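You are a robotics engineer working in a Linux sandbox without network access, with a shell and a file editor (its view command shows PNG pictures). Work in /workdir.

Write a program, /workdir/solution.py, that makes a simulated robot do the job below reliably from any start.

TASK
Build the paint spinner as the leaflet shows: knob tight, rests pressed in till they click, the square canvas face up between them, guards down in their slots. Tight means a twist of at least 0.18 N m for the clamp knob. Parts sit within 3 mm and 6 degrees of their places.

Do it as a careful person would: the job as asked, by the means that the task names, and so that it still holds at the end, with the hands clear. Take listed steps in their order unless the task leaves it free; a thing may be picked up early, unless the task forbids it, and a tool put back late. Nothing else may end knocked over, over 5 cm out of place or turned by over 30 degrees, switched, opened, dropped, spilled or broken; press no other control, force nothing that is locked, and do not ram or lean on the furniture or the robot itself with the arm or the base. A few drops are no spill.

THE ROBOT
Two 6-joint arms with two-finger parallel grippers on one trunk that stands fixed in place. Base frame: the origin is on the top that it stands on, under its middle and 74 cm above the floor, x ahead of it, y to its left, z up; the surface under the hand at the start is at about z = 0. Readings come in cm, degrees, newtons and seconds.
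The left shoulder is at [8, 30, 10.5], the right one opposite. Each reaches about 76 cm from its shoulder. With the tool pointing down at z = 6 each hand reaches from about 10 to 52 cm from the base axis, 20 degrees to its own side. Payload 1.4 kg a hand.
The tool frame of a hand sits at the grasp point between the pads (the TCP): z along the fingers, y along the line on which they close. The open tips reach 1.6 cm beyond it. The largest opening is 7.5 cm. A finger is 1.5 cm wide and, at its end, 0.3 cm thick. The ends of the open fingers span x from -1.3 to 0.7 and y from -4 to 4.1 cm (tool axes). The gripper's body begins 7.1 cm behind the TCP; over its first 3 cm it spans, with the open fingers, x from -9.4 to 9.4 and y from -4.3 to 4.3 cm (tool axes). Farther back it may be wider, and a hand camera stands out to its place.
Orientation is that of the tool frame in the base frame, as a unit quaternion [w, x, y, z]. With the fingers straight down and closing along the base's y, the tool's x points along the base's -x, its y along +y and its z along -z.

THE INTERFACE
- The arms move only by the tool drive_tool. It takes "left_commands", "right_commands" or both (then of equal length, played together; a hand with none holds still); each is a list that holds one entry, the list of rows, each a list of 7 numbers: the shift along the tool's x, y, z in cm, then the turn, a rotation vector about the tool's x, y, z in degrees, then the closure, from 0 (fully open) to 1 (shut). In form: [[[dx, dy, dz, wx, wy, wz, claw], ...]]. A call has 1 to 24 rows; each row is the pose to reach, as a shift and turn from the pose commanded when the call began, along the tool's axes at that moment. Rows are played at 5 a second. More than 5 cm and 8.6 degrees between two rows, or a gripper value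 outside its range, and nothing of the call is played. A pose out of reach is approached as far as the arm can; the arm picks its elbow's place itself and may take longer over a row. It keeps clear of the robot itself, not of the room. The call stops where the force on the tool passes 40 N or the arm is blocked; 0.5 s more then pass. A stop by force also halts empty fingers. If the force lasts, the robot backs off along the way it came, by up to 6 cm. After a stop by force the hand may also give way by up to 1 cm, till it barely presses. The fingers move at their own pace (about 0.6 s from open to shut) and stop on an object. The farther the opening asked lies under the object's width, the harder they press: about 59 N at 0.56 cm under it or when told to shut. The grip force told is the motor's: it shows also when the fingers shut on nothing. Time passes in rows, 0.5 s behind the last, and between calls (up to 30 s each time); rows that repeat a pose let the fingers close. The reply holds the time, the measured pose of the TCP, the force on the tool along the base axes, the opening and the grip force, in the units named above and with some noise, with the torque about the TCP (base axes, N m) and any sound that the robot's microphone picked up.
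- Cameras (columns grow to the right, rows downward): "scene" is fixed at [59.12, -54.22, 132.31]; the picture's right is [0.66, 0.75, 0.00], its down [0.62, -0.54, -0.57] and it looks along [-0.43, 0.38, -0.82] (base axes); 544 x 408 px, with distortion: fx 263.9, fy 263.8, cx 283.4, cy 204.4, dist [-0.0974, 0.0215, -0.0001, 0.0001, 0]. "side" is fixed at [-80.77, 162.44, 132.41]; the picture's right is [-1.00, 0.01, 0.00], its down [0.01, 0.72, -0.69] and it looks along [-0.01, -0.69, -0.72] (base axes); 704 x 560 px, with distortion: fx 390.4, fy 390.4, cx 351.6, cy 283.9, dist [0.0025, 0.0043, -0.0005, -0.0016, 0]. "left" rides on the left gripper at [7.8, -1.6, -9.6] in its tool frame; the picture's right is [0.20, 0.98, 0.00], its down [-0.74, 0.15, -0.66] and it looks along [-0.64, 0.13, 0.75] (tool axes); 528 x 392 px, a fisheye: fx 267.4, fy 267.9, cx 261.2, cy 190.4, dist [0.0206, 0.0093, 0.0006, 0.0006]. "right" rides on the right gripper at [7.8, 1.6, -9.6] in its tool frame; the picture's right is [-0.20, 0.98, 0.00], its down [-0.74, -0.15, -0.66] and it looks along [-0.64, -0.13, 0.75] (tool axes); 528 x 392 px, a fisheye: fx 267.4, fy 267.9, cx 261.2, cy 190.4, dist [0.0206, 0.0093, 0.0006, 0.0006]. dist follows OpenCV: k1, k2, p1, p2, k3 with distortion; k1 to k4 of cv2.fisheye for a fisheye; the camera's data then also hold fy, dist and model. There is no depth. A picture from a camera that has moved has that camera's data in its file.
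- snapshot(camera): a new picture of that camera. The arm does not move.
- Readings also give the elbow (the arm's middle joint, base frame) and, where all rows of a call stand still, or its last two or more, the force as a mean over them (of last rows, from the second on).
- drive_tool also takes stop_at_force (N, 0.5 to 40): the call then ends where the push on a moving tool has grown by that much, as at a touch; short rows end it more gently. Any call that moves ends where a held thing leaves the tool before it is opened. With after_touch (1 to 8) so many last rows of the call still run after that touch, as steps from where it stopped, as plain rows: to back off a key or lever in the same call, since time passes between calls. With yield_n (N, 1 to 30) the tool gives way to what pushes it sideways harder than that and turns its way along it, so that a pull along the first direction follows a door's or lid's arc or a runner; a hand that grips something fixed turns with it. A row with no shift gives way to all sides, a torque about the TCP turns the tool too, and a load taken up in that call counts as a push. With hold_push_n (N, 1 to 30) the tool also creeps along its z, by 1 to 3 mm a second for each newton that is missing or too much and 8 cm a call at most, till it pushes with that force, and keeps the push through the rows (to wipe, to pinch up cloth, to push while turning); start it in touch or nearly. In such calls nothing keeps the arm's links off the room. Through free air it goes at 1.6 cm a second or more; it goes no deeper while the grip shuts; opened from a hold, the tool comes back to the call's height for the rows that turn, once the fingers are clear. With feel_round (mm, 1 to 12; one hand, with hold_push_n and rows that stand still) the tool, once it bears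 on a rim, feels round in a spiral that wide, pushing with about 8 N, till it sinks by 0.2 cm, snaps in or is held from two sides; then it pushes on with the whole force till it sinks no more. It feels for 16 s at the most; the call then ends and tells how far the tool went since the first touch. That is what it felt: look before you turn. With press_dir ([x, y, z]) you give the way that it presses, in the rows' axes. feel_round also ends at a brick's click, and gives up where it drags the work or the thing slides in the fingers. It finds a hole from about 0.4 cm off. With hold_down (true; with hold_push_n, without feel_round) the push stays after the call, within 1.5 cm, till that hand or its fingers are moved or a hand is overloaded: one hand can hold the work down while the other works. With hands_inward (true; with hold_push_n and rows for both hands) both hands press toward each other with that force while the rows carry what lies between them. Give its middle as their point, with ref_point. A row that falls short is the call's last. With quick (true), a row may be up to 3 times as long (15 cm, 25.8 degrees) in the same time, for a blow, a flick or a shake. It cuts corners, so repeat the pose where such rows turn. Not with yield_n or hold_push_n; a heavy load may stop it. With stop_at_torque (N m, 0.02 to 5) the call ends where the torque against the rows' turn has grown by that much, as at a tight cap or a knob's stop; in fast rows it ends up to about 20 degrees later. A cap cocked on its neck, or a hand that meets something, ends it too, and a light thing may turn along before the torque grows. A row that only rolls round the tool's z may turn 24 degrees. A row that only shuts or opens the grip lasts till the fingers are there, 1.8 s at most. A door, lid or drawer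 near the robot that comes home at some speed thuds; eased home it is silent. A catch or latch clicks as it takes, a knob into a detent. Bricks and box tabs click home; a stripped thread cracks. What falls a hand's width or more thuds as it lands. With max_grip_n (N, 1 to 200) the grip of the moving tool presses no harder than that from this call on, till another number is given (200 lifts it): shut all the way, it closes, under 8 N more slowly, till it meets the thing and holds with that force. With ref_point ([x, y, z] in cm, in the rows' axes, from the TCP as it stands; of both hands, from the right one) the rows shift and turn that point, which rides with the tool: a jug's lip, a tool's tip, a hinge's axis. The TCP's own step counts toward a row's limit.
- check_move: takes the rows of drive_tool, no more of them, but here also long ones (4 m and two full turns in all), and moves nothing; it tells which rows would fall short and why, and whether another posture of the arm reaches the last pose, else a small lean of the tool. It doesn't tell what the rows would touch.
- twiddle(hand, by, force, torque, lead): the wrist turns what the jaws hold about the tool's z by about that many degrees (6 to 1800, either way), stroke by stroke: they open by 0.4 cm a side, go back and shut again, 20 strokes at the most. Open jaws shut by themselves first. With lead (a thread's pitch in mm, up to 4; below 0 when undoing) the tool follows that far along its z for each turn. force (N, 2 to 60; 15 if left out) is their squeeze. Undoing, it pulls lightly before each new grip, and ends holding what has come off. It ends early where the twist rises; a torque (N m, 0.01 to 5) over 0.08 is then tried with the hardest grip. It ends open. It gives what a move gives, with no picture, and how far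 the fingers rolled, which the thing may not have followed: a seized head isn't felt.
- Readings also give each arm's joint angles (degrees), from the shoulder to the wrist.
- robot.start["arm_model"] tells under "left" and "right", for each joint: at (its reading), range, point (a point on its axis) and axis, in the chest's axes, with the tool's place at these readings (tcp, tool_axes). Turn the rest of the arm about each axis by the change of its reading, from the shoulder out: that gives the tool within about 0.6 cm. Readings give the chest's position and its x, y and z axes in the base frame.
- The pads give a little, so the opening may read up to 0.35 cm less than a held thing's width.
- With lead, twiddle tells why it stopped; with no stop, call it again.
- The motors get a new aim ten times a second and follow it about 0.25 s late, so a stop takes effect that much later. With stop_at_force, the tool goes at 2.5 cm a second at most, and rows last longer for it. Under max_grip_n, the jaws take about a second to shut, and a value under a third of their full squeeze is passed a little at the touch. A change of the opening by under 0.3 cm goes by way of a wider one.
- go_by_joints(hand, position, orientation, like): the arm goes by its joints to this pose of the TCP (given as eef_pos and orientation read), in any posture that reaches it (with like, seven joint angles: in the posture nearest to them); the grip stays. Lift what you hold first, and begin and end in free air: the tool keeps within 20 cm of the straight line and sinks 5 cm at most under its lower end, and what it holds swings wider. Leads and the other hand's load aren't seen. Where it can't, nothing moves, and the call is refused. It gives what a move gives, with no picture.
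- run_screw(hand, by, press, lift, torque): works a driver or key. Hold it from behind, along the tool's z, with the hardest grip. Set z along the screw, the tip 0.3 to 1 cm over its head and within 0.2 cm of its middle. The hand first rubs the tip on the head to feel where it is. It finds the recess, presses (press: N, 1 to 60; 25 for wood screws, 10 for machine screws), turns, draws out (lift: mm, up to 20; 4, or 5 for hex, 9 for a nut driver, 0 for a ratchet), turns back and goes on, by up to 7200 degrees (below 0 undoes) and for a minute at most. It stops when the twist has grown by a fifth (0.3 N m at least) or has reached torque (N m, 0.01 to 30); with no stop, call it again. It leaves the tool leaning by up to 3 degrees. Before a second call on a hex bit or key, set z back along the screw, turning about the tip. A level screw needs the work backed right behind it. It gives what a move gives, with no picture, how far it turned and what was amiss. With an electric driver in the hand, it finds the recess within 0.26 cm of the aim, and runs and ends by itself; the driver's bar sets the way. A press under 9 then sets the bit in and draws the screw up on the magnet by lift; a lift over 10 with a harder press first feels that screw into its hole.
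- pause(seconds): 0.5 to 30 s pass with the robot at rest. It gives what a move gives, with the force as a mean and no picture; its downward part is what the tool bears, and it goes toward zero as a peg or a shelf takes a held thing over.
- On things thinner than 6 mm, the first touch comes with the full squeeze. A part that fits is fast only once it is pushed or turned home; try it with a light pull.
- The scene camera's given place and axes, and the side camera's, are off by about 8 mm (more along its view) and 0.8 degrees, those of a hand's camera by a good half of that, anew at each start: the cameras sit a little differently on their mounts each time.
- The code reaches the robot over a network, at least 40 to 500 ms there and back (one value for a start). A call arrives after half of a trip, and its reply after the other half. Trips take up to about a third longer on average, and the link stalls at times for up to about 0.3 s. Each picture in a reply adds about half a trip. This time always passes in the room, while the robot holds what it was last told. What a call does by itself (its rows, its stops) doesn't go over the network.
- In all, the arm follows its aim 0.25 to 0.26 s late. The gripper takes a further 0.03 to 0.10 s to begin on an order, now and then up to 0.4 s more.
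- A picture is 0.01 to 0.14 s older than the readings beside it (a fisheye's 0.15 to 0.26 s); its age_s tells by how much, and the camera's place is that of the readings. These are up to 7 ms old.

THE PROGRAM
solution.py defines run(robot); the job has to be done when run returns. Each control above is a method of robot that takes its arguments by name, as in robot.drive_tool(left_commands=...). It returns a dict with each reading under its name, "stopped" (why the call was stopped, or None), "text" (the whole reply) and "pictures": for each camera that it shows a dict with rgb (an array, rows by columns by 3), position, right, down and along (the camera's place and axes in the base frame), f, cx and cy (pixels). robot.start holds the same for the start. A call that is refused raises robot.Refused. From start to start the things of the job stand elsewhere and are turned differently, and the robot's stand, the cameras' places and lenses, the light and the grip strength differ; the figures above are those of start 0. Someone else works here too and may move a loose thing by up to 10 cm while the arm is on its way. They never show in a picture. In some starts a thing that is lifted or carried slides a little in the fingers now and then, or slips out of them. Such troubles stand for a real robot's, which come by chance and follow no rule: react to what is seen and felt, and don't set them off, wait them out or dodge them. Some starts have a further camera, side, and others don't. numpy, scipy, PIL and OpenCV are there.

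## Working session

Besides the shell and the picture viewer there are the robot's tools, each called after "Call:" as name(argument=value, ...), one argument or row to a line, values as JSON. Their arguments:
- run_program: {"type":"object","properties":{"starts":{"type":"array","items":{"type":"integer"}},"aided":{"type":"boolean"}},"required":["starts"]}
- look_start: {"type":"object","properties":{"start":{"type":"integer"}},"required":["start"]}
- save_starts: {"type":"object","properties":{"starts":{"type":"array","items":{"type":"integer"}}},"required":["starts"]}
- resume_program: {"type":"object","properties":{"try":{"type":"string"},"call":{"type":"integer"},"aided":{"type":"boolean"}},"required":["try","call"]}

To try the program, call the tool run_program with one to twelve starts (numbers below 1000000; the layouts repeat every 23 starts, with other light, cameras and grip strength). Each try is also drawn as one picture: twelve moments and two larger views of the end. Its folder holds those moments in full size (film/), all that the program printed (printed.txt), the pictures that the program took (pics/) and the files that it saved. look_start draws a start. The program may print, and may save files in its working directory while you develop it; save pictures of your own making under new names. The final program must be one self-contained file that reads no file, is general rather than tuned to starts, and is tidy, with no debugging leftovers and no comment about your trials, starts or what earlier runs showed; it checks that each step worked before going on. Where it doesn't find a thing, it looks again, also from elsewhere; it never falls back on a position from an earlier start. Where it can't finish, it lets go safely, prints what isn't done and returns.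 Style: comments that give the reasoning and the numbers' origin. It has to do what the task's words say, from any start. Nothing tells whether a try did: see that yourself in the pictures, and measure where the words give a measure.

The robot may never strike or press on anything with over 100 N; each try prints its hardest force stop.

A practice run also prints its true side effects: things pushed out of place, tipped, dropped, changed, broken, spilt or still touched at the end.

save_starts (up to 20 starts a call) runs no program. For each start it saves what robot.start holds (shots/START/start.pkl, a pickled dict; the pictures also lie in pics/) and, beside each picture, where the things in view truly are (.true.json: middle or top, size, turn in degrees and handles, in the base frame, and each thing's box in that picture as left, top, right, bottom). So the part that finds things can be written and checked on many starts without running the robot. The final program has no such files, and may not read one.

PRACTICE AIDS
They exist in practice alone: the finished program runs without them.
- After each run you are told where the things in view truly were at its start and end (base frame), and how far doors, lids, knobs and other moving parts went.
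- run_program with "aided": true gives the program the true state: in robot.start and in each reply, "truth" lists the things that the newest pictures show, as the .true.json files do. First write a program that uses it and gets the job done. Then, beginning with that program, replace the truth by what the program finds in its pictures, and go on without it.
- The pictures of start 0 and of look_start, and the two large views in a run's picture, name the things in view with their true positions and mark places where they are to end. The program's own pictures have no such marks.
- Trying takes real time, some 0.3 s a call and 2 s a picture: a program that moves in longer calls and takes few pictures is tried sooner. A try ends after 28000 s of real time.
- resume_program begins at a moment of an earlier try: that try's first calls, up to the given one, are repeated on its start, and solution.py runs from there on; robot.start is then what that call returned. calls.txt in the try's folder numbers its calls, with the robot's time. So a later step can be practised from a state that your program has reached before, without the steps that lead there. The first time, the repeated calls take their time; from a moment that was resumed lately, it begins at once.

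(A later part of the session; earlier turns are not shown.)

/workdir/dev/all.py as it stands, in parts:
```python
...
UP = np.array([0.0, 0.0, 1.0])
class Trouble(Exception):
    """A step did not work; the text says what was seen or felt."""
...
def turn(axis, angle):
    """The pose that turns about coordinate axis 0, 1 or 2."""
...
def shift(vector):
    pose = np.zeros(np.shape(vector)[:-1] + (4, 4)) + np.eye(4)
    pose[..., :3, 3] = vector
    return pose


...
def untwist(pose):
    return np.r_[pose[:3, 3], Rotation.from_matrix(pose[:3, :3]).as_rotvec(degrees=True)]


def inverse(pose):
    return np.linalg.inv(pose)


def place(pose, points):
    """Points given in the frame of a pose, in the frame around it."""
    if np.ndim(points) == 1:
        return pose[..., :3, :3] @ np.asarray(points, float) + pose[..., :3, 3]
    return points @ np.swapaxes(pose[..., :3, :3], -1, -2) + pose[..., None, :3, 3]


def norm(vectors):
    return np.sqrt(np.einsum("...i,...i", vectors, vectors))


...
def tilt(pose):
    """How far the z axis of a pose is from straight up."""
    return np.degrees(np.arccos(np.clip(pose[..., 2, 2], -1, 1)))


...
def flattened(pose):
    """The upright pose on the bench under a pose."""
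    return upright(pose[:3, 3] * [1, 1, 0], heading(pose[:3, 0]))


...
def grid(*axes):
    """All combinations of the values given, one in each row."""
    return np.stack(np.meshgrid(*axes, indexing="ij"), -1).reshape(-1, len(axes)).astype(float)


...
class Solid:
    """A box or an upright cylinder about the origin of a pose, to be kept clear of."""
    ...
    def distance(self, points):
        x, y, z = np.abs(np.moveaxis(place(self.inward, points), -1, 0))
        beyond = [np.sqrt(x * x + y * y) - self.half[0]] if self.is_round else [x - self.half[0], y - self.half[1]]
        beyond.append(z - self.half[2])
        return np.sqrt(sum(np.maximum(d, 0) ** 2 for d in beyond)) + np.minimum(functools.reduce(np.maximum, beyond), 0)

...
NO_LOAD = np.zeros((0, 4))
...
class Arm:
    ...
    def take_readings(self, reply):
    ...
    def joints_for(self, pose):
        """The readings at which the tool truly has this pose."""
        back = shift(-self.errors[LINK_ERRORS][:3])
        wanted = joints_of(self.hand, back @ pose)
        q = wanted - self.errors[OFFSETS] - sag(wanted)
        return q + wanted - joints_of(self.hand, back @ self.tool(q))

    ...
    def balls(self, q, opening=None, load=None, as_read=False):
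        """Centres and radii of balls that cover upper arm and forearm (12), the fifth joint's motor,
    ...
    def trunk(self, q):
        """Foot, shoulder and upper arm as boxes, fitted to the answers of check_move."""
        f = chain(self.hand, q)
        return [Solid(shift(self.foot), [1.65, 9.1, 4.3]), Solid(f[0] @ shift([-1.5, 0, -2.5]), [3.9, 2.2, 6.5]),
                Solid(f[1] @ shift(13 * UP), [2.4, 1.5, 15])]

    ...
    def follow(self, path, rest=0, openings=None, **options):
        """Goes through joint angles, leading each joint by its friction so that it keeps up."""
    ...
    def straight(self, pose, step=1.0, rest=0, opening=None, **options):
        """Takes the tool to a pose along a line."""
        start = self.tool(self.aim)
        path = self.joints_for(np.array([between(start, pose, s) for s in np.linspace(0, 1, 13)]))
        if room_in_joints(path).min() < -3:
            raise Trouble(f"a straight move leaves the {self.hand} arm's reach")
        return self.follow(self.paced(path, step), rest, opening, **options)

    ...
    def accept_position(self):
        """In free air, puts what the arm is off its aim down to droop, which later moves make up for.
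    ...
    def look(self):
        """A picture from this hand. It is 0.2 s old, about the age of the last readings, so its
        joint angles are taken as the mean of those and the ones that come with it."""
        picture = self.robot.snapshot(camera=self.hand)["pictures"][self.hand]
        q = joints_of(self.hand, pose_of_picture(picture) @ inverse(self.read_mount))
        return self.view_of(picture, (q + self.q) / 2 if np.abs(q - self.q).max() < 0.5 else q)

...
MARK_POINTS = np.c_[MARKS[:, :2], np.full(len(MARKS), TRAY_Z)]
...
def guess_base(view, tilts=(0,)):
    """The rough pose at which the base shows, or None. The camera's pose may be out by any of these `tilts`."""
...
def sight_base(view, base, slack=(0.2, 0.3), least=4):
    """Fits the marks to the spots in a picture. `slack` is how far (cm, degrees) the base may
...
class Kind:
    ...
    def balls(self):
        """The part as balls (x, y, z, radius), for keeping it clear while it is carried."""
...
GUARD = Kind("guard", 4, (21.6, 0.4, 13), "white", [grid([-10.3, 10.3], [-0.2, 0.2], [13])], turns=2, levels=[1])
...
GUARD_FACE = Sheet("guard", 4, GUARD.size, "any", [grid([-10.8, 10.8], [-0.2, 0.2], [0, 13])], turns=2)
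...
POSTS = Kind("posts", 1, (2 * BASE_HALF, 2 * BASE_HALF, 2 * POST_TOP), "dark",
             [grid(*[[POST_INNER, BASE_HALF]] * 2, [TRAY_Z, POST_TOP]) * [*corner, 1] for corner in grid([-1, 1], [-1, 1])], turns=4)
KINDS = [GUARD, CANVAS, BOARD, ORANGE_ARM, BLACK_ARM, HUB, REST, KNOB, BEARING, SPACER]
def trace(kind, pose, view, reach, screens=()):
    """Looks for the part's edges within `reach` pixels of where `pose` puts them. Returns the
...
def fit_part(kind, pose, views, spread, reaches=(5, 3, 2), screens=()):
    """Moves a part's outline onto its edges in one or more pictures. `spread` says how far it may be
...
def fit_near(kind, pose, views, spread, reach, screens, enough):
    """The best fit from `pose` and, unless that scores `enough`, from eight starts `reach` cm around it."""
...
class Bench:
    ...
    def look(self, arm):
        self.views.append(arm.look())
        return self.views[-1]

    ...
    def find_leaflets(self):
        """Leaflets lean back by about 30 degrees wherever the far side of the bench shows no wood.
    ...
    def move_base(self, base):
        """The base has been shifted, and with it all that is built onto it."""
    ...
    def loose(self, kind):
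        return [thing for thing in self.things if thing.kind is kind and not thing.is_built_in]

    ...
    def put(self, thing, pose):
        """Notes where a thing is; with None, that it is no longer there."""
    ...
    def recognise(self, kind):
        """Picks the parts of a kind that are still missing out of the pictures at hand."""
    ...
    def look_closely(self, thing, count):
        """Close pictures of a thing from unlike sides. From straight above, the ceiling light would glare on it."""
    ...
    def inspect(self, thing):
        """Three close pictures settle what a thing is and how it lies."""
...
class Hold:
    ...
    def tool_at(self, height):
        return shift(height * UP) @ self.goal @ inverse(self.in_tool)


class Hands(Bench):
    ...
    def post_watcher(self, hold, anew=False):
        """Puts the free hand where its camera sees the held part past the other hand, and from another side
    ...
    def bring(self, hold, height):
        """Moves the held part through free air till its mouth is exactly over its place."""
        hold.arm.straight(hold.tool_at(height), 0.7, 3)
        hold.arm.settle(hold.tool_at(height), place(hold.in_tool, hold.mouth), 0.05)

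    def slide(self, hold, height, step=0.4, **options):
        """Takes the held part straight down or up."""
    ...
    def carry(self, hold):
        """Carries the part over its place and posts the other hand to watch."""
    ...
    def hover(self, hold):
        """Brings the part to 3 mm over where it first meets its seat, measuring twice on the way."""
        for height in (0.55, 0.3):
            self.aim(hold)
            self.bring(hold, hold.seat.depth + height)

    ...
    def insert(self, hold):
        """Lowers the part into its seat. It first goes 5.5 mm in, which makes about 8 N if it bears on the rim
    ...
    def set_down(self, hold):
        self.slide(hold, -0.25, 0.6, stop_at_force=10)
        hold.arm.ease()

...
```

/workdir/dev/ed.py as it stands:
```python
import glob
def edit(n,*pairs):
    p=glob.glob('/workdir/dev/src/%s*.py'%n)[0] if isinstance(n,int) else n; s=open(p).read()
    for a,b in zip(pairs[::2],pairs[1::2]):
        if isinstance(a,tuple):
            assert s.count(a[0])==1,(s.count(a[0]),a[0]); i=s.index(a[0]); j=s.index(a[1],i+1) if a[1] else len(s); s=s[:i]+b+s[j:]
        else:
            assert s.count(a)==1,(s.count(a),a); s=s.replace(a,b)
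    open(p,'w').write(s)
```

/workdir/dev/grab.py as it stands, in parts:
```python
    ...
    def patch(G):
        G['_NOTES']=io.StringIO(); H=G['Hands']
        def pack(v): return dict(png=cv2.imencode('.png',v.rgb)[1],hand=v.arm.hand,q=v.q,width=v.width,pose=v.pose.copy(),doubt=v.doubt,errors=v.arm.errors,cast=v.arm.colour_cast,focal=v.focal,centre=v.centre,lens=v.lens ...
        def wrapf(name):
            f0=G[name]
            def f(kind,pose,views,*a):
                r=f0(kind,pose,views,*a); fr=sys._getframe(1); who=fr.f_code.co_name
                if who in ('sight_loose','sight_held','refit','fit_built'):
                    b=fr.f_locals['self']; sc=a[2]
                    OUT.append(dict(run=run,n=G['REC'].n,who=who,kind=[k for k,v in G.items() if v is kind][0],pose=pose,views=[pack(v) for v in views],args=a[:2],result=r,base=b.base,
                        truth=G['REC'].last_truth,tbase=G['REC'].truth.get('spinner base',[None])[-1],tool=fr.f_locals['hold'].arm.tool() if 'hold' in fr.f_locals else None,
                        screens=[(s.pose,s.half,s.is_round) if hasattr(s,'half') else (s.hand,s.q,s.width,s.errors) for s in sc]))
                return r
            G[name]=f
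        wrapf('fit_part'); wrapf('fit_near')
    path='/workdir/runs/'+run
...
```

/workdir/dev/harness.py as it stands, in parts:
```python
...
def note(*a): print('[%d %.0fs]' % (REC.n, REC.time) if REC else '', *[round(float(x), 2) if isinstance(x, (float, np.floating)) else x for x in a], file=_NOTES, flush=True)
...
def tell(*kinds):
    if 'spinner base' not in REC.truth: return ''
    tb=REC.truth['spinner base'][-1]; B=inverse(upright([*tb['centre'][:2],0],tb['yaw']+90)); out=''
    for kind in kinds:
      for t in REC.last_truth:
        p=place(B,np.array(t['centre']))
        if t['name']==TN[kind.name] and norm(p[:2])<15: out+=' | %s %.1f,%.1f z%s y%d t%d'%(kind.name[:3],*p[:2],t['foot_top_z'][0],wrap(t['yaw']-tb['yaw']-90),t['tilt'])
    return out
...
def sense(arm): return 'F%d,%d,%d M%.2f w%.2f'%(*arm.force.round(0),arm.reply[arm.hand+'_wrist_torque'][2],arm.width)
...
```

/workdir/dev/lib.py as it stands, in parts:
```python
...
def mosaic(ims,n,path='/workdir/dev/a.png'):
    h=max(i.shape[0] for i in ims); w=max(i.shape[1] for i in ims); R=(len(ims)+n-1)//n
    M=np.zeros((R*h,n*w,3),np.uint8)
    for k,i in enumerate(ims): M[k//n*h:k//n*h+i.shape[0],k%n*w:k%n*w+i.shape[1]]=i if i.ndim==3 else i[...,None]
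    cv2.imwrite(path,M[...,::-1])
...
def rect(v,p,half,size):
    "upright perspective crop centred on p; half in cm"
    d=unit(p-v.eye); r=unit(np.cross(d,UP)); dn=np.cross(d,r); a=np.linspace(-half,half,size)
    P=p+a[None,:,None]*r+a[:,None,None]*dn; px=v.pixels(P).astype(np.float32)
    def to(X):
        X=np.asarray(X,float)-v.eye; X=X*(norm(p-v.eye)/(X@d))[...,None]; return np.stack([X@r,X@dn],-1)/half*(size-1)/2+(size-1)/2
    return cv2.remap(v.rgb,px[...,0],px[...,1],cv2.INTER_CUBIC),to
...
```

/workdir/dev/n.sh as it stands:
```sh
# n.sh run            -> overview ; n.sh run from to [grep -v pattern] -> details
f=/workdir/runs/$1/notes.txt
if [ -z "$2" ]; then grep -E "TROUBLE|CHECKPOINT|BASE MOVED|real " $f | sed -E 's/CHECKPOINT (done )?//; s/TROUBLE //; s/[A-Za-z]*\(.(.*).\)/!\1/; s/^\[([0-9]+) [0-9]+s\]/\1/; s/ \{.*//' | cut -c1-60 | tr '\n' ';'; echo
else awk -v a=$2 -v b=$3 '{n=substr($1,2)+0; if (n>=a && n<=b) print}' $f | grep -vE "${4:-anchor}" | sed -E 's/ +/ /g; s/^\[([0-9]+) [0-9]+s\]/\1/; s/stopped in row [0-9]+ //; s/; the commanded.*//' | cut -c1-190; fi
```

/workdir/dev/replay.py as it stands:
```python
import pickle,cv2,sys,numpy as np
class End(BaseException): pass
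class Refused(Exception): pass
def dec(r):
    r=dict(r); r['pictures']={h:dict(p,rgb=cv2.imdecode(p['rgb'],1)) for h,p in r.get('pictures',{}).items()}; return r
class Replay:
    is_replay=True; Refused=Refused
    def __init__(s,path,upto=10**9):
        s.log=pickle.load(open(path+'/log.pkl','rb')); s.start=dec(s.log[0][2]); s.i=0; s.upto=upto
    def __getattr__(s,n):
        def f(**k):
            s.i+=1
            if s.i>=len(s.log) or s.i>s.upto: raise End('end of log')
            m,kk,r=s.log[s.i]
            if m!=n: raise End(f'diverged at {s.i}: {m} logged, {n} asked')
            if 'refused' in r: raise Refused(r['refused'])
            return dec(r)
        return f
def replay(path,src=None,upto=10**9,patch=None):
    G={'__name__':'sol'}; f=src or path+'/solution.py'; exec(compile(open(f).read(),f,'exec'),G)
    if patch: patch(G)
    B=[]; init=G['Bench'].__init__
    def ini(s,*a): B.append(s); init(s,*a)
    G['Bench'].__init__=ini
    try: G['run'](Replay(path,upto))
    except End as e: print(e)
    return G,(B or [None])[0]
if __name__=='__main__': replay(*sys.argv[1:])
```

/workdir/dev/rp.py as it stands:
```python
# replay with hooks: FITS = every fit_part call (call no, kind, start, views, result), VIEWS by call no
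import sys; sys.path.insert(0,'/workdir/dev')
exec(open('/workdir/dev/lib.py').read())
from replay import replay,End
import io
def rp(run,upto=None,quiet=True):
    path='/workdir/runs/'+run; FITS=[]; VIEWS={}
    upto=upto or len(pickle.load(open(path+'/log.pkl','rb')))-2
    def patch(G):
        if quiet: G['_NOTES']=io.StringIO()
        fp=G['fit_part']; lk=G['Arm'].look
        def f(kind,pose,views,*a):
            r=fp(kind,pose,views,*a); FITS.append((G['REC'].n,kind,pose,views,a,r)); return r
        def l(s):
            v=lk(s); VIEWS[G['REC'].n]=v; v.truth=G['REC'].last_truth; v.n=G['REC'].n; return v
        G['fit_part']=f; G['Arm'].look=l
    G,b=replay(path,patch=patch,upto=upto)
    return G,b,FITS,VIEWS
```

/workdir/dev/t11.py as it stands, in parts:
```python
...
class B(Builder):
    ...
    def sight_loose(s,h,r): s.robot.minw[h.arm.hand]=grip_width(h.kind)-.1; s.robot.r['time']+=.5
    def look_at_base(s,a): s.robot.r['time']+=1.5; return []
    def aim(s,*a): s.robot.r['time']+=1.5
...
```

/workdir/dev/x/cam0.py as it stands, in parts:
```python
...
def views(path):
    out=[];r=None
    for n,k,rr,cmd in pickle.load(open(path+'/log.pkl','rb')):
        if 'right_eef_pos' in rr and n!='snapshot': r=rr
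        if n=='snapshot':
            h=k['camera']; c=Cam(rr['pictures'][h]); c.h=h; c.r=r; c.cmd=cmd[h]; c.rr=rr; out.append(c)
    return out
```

```bash
cd /workdir && cat > /tmp/e.py <<'E'
import sys; sys.path.insert(0,'/workdir/dev')
from ed import edit
edit(40,('def fit_near','PLAN_SCALE ='),'''def around(pose, reach):
    """A pose, and eight more `reach` cm around it."""
    return shift(grid([0, -reach, reach], [0, -reach, reach], [0])) @ pose


def along(pose, step):
    """A pose, and others that lie up to 3.6 cm along its x axis."""
    return pose @ shift(np.outer(sorted(np.arange(-3.6, 3.7, step), key=abs), [1, 0, 0]))


def best_of(kind, starts, views, spread, screens, enough=1.0):
    """The fit from the first of some poses or, unless that scores `enough`, a clearly better one from another."""
    fits = []
    for start in starts:
        fits.append(fit_part(kind, start, views, spread, (8, 5, 3, 2), screens))
        if fits[0][1] > enough:
            break
    return max(fits, key=lambda fit: fit[1] - 0.05 * min(norm((fit[0] - starts[0])[:3, 3]), 0.8))


''')
edit(50,
'''        for kind in KINDS:
            self.recognise(kind)
        self.find_leaflets()
        self.add_supports()
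''','''        self.recognise_all()
        self.find_leaflets()
''',
'''        for kind in KINDS:
            self.recognise(kind)
        self.add_supports()
''','''        self.recognise_all()
''',
'''    def add_supports(self):
        """The guards' stand and the canvas's block are mostly hidden, but go with what they carry."""
''','''    def recognise_all(self):
        for kind in KINDS:
            self.recognise(kind)
            for guard in [guard for guard in self.loose(GUARD) if not guard.is_sure][:1]:
                self.inspect(guard)
        self.add_supports()

    def add_supports(self):
        """The guards' stand and the canvas's block are mostly hidden, but go with what they carry."""
''',
'''        for level, along in grid(sorted(levels), np.arange(-2.4, 2.5, 0.6) if kind is GUARD else [0]):
            start = shift((level - pose[2, 3]) * UP) @ pose @ shift([along, 0, 0])
''','''        for level, start in itertools.product(sorted(levels), along(pose, 1.2) if kind is GUARD else [pose]):
            start = shift((level - pose[2, 3]) * UP) @ start
''',
'thing.is_sure = thing.score > 0.78 and tilt(thing.pose) < 5','thing.is_sure = thing.score > 0.78 and tilt(thing.pose) < 5 and kind is not GUARD',
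'''        kind, views = thing.kind, self.look_closely(thing, 3)
''','''        kind, views = thing.kind, self.look_closely(thing, 3)
        if kind is GUARD:
            return self.measure_guards(thing, views)
''',
'''    def look_again(''','''    def measure_guards(self, first, views):
        """Close pictures of one guard show its neighbours too. Their upright ends tell where they are lengthwise."""
        self.recognise(GUARD)
        for guard in [guard for guard in self.loose(GUARD) if norm(guard.middle - first.middle) < 14]:
            pose, score = best_of(GUARD_FACE, along(guard.pose, 0.9), views, [1, 0.3, 0.05, 0.5, 0.5, 2], self.screens(guard.name))
            note('measure', guard.name, score, untwist(inverse(guard.pose) @ pose))
            guard.is_sure = score > 0.3
            self.put(guard, pose if guard.is_sure else None if guard is first else guard.pose)

    def look_again(''')
edit(60,
'''        pose, score = fit_near(kind, hold.source, [view], spread, reach, screens, 0.8)
''','''        starts = np.vstack([around(hold.source, reach)] + [along(hold.source, 0.6)] * (kind is GUARD_FACE))
        pose, score = best_of(kind, starts, [view], spread, screens, 0.62 if kind is GUARD_FACE else 0.8)
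''',
'''            if norm(place(hold.source @ hold.taking, UP) - place(arm.tool(), UP)) < 0.25:
''','''            miss = place(inverse(hold.source) @ arm.tool(), UP) - place(hold.taking, UP)
            if norm(miss * [0.4 if kind is GUARD else 1, 1, 1]) < 0.25:
''',
('    def look_at_base','    def post_watcher'),'''    def look_at_base(self, arm, screens=()):
        """A picture from this hand and one from the other."""
        return [self.anchored(each.look(), screens) for each in (arm, arm.other)]

    def anchored(self, view, screens=()):
        """Sets a picture's camera pose right by the marks on the tray or, where they are hidden, by the posts."""
        sighting = sight_base(view, self.base)
        if not sighting:
            guess = guess_base(view)
            sighting = guess is not None and sight_base(view, flattened(guess), (1, 0.5), 7)
        if sighting:
            seen, doubt, is_firm = view.pose @ sighting.seen, 0.04, sighting.marks >= 7
        else:
            screens = [*screens, *self.screens(("post", "rim")), view.arm.other]
            shown = (trace(POSTS, self.base, view, 1, screens) or [0])[-1]
            seen, score = best_of(POSTS, around(self.base, 0.8), [view], [0.25, 0.25, 0.15, 0.2, 0.2, 0.4], screens,
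                                  0.55 if shown > 0.3 else -1)
            doubt, is_firm = 0.08, shown > 0.4 and score > 0.6
            note('anchor posts', view.arm.hand, shown, score)
            if shown < 0.08 or score < 0.5:
                view.doubt = 0.22
                return view
        off = place(seen, MARK_POINTS) - place(self.base, MARK_POINTS)
        note('anchor', view.arm.hand, sighting.marks if sighting else 0, off.mean(0))
        if norm(off[:, :2]).max() > 0.9 and is_firm:
            self.move_base(seen)
        view.pose, view.doubt = self.base @ inverse(seen) @ view.pose, doubt
        return view

''',
'return fit_near(kind, pose, views, spread, reach, screens, 0.55 if reach else -1)','return best_of(kind, around(pose, reach), views, spread, screens, 0.55 if reach else -1)',
('        across = np.abs(hold.in_tool[1, :3])',"        note('held'"),'''        screens = self.screens() + [hold.arm]
        if kind is GUARD_FACE:
            # A guard may have slid, or swung about the pads.
            pads = shift(place(inverse(hold.in_tool), 0 * UP))
            starts = along(start, 1.2)[:, None] @ pads @ turn(1, [0, -7, 7]) @ inverse(pads)
            pose, score = best_of(kind, starts.reshape(-1, 4, 4), views, [0.7, 0.25, 0.4, 0.7, 4, 0.7], screens, 0.62)
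        else:
            across = np.abs(hold.in_tool[1, :3])
            spread = np.r_[0.25 - 0.12 * across, 1 + 3 * across] * [1, 1, 1, 1, 1, 0.01 if kind.is_round else 1]
            pose, score = fit_part(kind, start, views, spread, (8, 5, 3, 2, 1.5), screens)
''',
'''        views = [hold.arm.look()] if is_alone else self.look_at_base(hold.arm)
''','''        views = [hold.arm.look()] if is_alone else self.look_at_base(hold.arm, [hold.solid])
''',
'[hold.arm, Solid(hold.pose @ shift(hold.kind.middle), hold.kind.size / 2)]','[hold.arm, hold.solid]',
'''    @property
    def goal(self):''','''    @property
    def solid(self):
        return Solid(self.pose @ shift(self.kind.middle), self.kind.size / 2 + 0.1)

    @property
    def goal(self):''',
('    def hover(','    @staticmethod\n    def feel'),'''    def hover(self, hold, gap=0.3):
        """Brings the part to `gap` over where it first meets its seat, measuring twice on the way."""
        for height in (1.8 * gap, gap):
            self.aim(hold)
            self.bring(hold, hold.seat.depth + height)

''')
edit(70,'self.plan_guard, self.insert)','self.plan_guard, self.slot_in)',
'''        return first


def run''','''        return first

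    @staticmethod
    def has_followed(hold, slack):
        """Whether both lower corners of a guard have gone down with the command. If one has not, the guard
        is circled on it. The wrist takes up half of those 9 mm, at under 3 N, which leaves the base standing."""
        arm, corners = hold.arm, place(hold.in_tool, grid([-10.8, 10.8], [0], [0]))
        tool, radii = arm.tool(arm.aim), np.r_[np.linspace(0.3, 0.9, 17), 0.4, 0]

        def lag():
            note(' lag', place(arm.tool() - tool, corners)[:, 2], sense(arm), tell(GUARD))
            return place(arm.tool() - tool, corners)[:, 2].max()

        if lag() > slack:
            circles = place(turn(2, 45 * np.arange(len(radii))), [1, 0, 0]) * radii[:, None]
            arm.follow(arm.joints_for(shift(circles) @ tool), 1)
        return lag() < slack

    def slot_in(self, hold):
        """Lowers a guard by stages. If one end bore on its post, a long push would not end by force:
        the wrist would give way and the guard would swing down between the posts."""
        arm, depth = hold.arm, hold.seat.depth
        for attempt in range(6):
            self.hover(hold, 0.55)
            for deep in (0.6, 1.4, 3, depth - 0.2):
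                if deep < 2:
                    self.slide(hold, depth - deep)
                else:
                    self.aim(hold)
                    if tilt(hold.pose) > 3.5:
                        break
                    arm.straight(hold.tool_at(depth - deep), 0.5, 2)
                if not self.has_followed(hold, 0.25 + 0.1 * deep):
                    break
            else:
                return self.set_down(hold)
            arm.straight(shift((deep + 2) * UP) @ arm.tool(arm.aim), 0.7, 2)
            arm.accept_position()
            self.post_watcher(hold, attempt % 2)
        raise Trouble("the guard does not go into its slots")


def run''')
E
python3 /tmp/e.py; sed -i 's/def look_at_base(s,a)/def look_at_base(s,*a)/' dev/t11.py; sed -i "s/wrapf('fit_near')/wrapf('best_of')/; s/sc=a\[2\]/sc=a[1] if name=='best_of' else a[2]; pose=pose[0] if name=='best_of' else pose/" dev/grab.py; sh dev/n.sh 023_start36 86 280 | grep -v "text:" | cut -c1-150 | head -70; sh dev/n.sh 023_start47 114 130
```

```text
86 guard 0.83* 0.96* 0.78* 0.75* 0.59 0.52 0.57
86 canvas 0.72* 0.17 0.11 0.14
86 board 0.71* 0.16 0.04 0.03
86 orange arm 0.82*
86 black arm 0.65* 0.28 0.31 0.14
86 hub 0.79* 0.10 0.18 0.10
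86 rest 0.85* 0.82* 0.86* 0.80*
86 knob 0.94*
86 bearing 0.51* 0.16 0.16 0.40* 0.08
86 spacer 0.74* 0.50 0.55 0.52 0.52 0.15 0.19 0.38 0.44 0.19
86 CHECKPOINT survey
86 layout 13
94 inspect bearing 129 0.57 [ 18.52 -18.48 1.61] 0.0
94 == bearing 129 right 0.02 [ 0.1 0. -0.99] [-0.23 0. 1.79] 4.8 (0.00 0.00 2.50 t0.0 y15.0)
96 sight bearing 0.59 [0.15 0.24 0. ]
100 sight bearing 0.66 [ 0.01 -0.02 0.11]
101 gripped 2.41 [ 0.18 -0. 0.12 0. 0.55 -0. ]
106 held bearing 0.77 [-0.05 -0.04 -0.08 0.11 -0.56 -0. ] (0.45 0.15 7.99 t2.3 y15.2) | bea 0.3,0.1 z8.1 y60 t2
109 held bearing 0.72 [ 0.08 -0.01 -0.07 0.12 -1.26 -0. ] (0.08 -0.11 5.87 t1.4 y14.5) | bea -0.1,-0.1 z6.1 y59 t1
111 slide 2.45 (-0.11 0.02 5.05 t0.4 y15.2) F2,1,7 M-0.02 w2.41 | bea -0.3,-0.1 z5.2 y60 t5
113 held bearing 0.67 [-0.1 0.01 0.16 0.28 -6.04 -0. ] (-0.21 -0.03 5.23 t5.8 y15.1) | bea -0.3,-0.1 z5.2 y60 t5
114 felt -0.78 F2,-1,8 M0.03 w2.41 | bea -0.4,-0.1 z3.7 y71 t47
115 stopped: (right hand): the force on the tool changed by as much as was asked
115 slide -0.35 (-0.10 -0.05 4.47 t8.2 y15.2) F-4,-2,-1 M0.01 w2.41 | bea -0.4,-0.1 z3.7 y73 t50
116 stopped: (right hand): it sank and bears again, or is held from two sides
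116 felt -1.98 F0,0,7 M0.03 w2.41 | bea -1.2,-0.5 z1.9 y107 t92
117 slide -0.35 (-0.53 -0.14 2.67 t5.8 y14.8) F-5,-2,-1 M0.03 w2.41 | bea -0.9,-0.3 z2.1 y106 t91
122 confirm bearing 129 0.2 (-0.48 -0.46 2.45 t0.3 y15.0) | bea -0.9,-0.4 z1.9 y110 t94
128 confirm bearing 129 0.21 (-0.70 -0.43 2.54 t0.8 y15.0) | bea -0.9,-0.4 z1.9 y110 t94
133 confirm bearing 129 0.15 (-0.54 0.57 2.67 t1.4 y15.0) | bea -0.9,-0.4 z1.9 y110 t94
148 orange arm 0.88*
148 black arm 0.63* 0.06 0.18 0.21
148 bearing 0.15 0.09 0.13 0.19 0.05
148 bearing 0.15 0.09 0.13 0.19 0.05
148 bearing 0.15 0.09 0.13 0.19 0.05
187 guard 0.94* 0.95* 0.94* 0.92*
187 canvas 0.75* 0.17 0.11 0.08
187 board 0.41* 0.03 0.12 0.18
187 orange arm 0.88*
187 black arm 0.62* 0.11 0.24 0.25
187 hub 0.95*
187 rest 0.90* 0.83* 0.80* 0.83* 0.27 0.18 0.18
187 knob 0.80*
187 bearing 0.13 0.06 0.12 0.20 0.10
187 spacer 0.59* 0.56 0.17 0.50 0.50 0.20 0.29 0.16 0.14 0.33
187 bearing 0.13 0.06 0.12 0.20 0.10
225 guard 0.85* 0.91* 0.88* 0.90*
225 canvas 0.80*
225 board 0.65* 0.18 0.07 0.14
225 orange arm 0.89*
225 black arm 0.36* 0.31 0.15 0.31
225 hub 0.93*
225 rest 0.85* 0.86* 0.84* 0.89*
225 knob 0.99*
225 bearing 0.20 0.15 0.15 0.38* 0.06
225 spacer 0.60* 0.51 0.49 0.47 0.50 0.47 0.11 0.19 0.29 0.33
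233 inspect bearing 233 0.15 [ 7.4 -33.04 0.4 ] 0.0
233 bearing 0.20 0.65* 0.12 0.06 0.04
241 inspect bearing 246 0.71 [ 16.26 -32.01 1.25] 43.52
241 == bearing 246 right 10.47 [-0.59 0.1 -0.8 ] [-0.06 -0.19 1.97] 3.2 (0.00 0.00 2.50 t0.0 y-75.0)
243 sight bearing 0.53 [ 0.08 0.05 -0. ]
244 TROUBLE OutOfReach('the right arm falls short of a pose')
247 == bearing 246 right 11.74 [-0.5 0.11 -0.86] [ 0.11 -0.2 2. ] 3.7 (0.00 0.00 2.50 t0.0 y-75.0)
249 sight bearing 0.55 [ 0.11 0. -0. ]
250 TROUBLE OutOfReach('the right arm falls short of a pose')
252 == bearing 246 right 16.74 [-0.5 0.11 -0.86] [ 0.11 -0.2 2. ] 3.7 (0.00 0.00 2.50 t0.0 y-75.0)
257 TROUBLE OutOfReach('there is no free way for the right arm')
259 == bearing 246 right 20.8 [-0.59 0.2 -0.78] [-0.06 -0.42 2.07] 3.7 (0.00 0.00 2.50 t0.0 y-75.0)
263 TROUBLE OutOfReach('there is no free way for the right arm')
265 == bearing 246 right 24.17 [-0.5 0.11 -0.86] [ 0.11 -0.2 2. ] 3.2 (0.00 0.00 2.50 t0.0 y-75.0)
114 confirm bearing 123 0.59 (0.02 0.06 2.47 t0.4 y30.0) | bea 0.0,0.1 z2.5 y30 t0
114 CHECKPOINT done lower bearing
124 inspect spacer 128 0.8 [ 20.62 -22.98 0.84] 89.15
124 TROUBLE Trouble('no hand can take the spacer')
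124 TROUBLE Trouble('no hand can take the spacer')
124 TROUBLE Trouble('no hand can take the spacer')
124 Traceback (most recent call last):
124 real 455 cpu 96 {'drive_tool': 144, 'snapshot': 51}
```

```bash
cd /workdir && cat > /tmp/v.py <<'E'
exec(open('dev/rp.py').read())
run,n,name=sys.argv[1],int(sys.argv[2]),sys.argv[3]
G,b,F,V=rp(run,n)
t=[t for t in b.things if t.kind.name==name and not t.is_built_in][0]; print(t.pose)
ims=[rect(v,t.middle,12,330)[0] for v in b.views[-2:]]
pickle.dump(ims,open('/tmp/%s.pk'%run,'wb'))
b.views=[]; b.sightings={}; b.fingers={}
G['_P'](open('dev/data/%s_%d.state'%(run,n),'wb')).dump((0,G['REC'].truth,b,()))
E
python3 /tmp/v.py 023_start47 124 spacer > /tmp/o1 2>&1 & python3 /tmp/v.py 023_start36 241 bearing 2>&1 | tail -5; wait; tail -5 /tmp/o1; python3 -c "
exec(open('dev/lib.py').read())
A=[pickle.load(open('/tmp/023_start%d.pk'%s,'rb')) for s in (47,36)]; mosaic(A[0]+A[1],4)"
```

```text
end of log
[[ -0.76   0.2   -0.62  16.51]
 [ -0.01  -0.95  -0.3  -31.89]
 [ -0.65  -0.22   0.73   0.96]
 [  0.     0.     0.     1.  ]]
    b.install(plan, fin); checkpoint('done ' + name, b)
    ~~~~~~~~~^^^^^^^^^^^
  File "/workdir/runs/023_start47/solution.py", line 1964, in install
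    raise Trouble(troubles[-1])
sol.Trouble: no hand can take the spacerTraceback (most recent call last):
  File "<string>", line 3, in <module>
    A=[pickle.load(open('/tmp/023_start%d.pk'%s,'rb')) for s in (47,36)]; mosaic(A[0]+A[1],4)
                   ~~~~^^^^^^^^^^^^^^^^^^^^^^^^^^^^^^
FileNotFoundError: [Errno 2] No such file or directory: '/tmp/023_start47.pk'
```

View /workdir/dev/a.png

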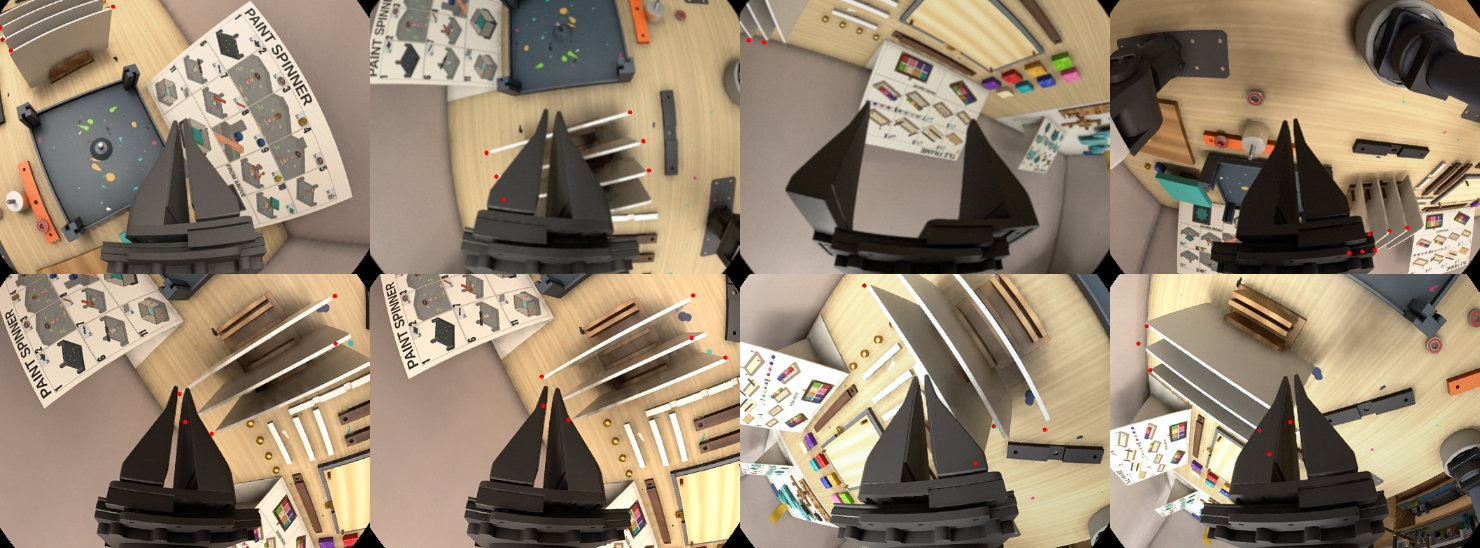

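```bash
cd /workdir && sed -i "s/except End as e: print(e)/except (End,G['Trouble']) as e: print(e)/" dev/replay.py && python3 /tmp/v.py 023_start47 124 spacer 2>&1 | tail -5;  python3 -c "
exec(open('dev/lib.py').read())
A=[pickle.load(open('/tmp/023_start%d.pk'%s,'rb')) for s in (47,36)]; mosaic(A[0]+A[1],4)"
```

```text
no hand can take the spacer
[[  0.01   0.01   1.    19.92]
 [  0.     1.    -0.01 -22.97]
 [ -1.     0.     0.01   0.83]
 [  0.     0.     0.     1.  ]]
```

View /workdir/dev/a.png

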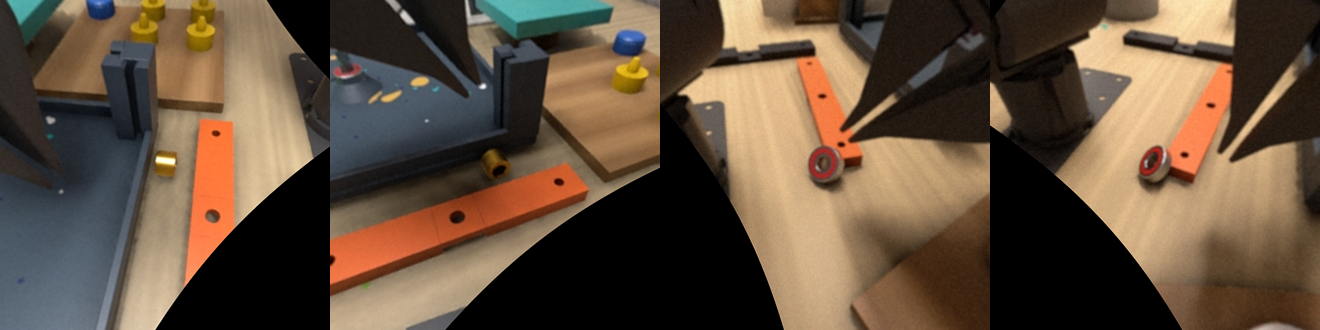

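```bash
cd /workdir && cat >> dev/lib.py <<'E'
def load_state(path,n=3):
    class U(pickle.Unpickler):
        def persistent_load(s,k): return None if k=='REC' else globals()[k]
    _,truth,b,more=U(open(path,'rb')).load(); b.truth=truth; return b
def rel(*a): return ''
tell=sense=rel
E
cat > /tmp/v.py <<'E'
exec(open('dev/lib.py').read())
L=pickle.load(open('runs/023_start36/log.pkl','rb'))
b=load_state('dev/data/023_start36_241.state'); a=b.right
for i in (242,244,248,250,253,254,255,256):
    n,k,r=L[i]; a.take_readings(r); c,rad=a.balls(a.q,a.width,NO_LOAD,True); c,rad=c[11:],(rad-(rad>1.4))[11:]
    g=[s.distance(c)-rad for s in a.trunk(a.q)]
    print(i,a.q.round(),[(round(x.min(),1),int(x.argmin()),len(c)) for x in g],[l[-130:] for l in r['text'].split('\n') if 'reach' in l])
E
python3 /tmp/v.py
```

```text
242 [-32. -23. 141.  70. -16. -52.] [(np.float64(6.3), 12, 80), (np.float64(3.5), 75, 80), (np.float64(2.8), 50, 80)] []
244 [-30. -21. 145.  64. -17. -49.] [(np.float64(5.8), 75, 80), (np.float64(3.0), 75, 80), (np.float64(2.7), 62, 80)] ["ut of reach, approached as far as the arm can: row 6 (row 6: the arm would meet the robot's body; short by 0.5 cm and 0.0 degrees)"]
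248 [-39. -26. 143.  71. -20. -57.] [(np.float64(6.0), 18, 80), (np.float64(3.7), 75, 80), (np.float64(2.0), 50, 80)] []
250 [-36. -25. 146.  66. -20. -54.] [(np.float64(5.5), 75, 80), (np.float64(3.1), 75, 80), (np.float64(2.1), 62, 80)] ["ut of reach, approached as far as the arm can: row 5 (row 5: the arm would meet the robot's body; short by 0.7 cm and 0.0 degrees)"]
253 [-36. -25. 146.  66. -20. -54.] [(np.float64(5.5), 75, 80), (np.float64(3.1), 75, 80), (np.float64(2.1), 62, 80)] ["ut of reach, approached as far as the arm can: row 1 (row 1: the arm would meet the robot's body; short by 0.4 cm and 0.0 degrees)"]
254 [-36. -25. 146.  66. -20. -54.] [(np.float64(5.5), 75, 80), (np.float64(3.1), 75, 80), (np.float64(2.1), 62, 80)] []
255 [-36. -25. 146.  66. -20. -54.] [(np.float64(5.5), 75, 80), (np.float64(3.1), 75, 80), (np.float64(2.1), 62, 80)] ["ut of reach, approached as far as the arm can: row 1 (row 1: the arm would meet the robot's body; short by 0.4 cm and 0.0 degrees)"]
256 [-36. -25. 146.  66. -20. -54.] [(np.float64(5.6), 75, 80), (np.float64(3.1), 75, 80), (np.float64(2.1), 62, 80)] ["ut of reach, approached as far as the arm can: row 1 (row 1: the arm would meet the robot's body; short by 0.4 cm and 0.0 degrees)"]
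```

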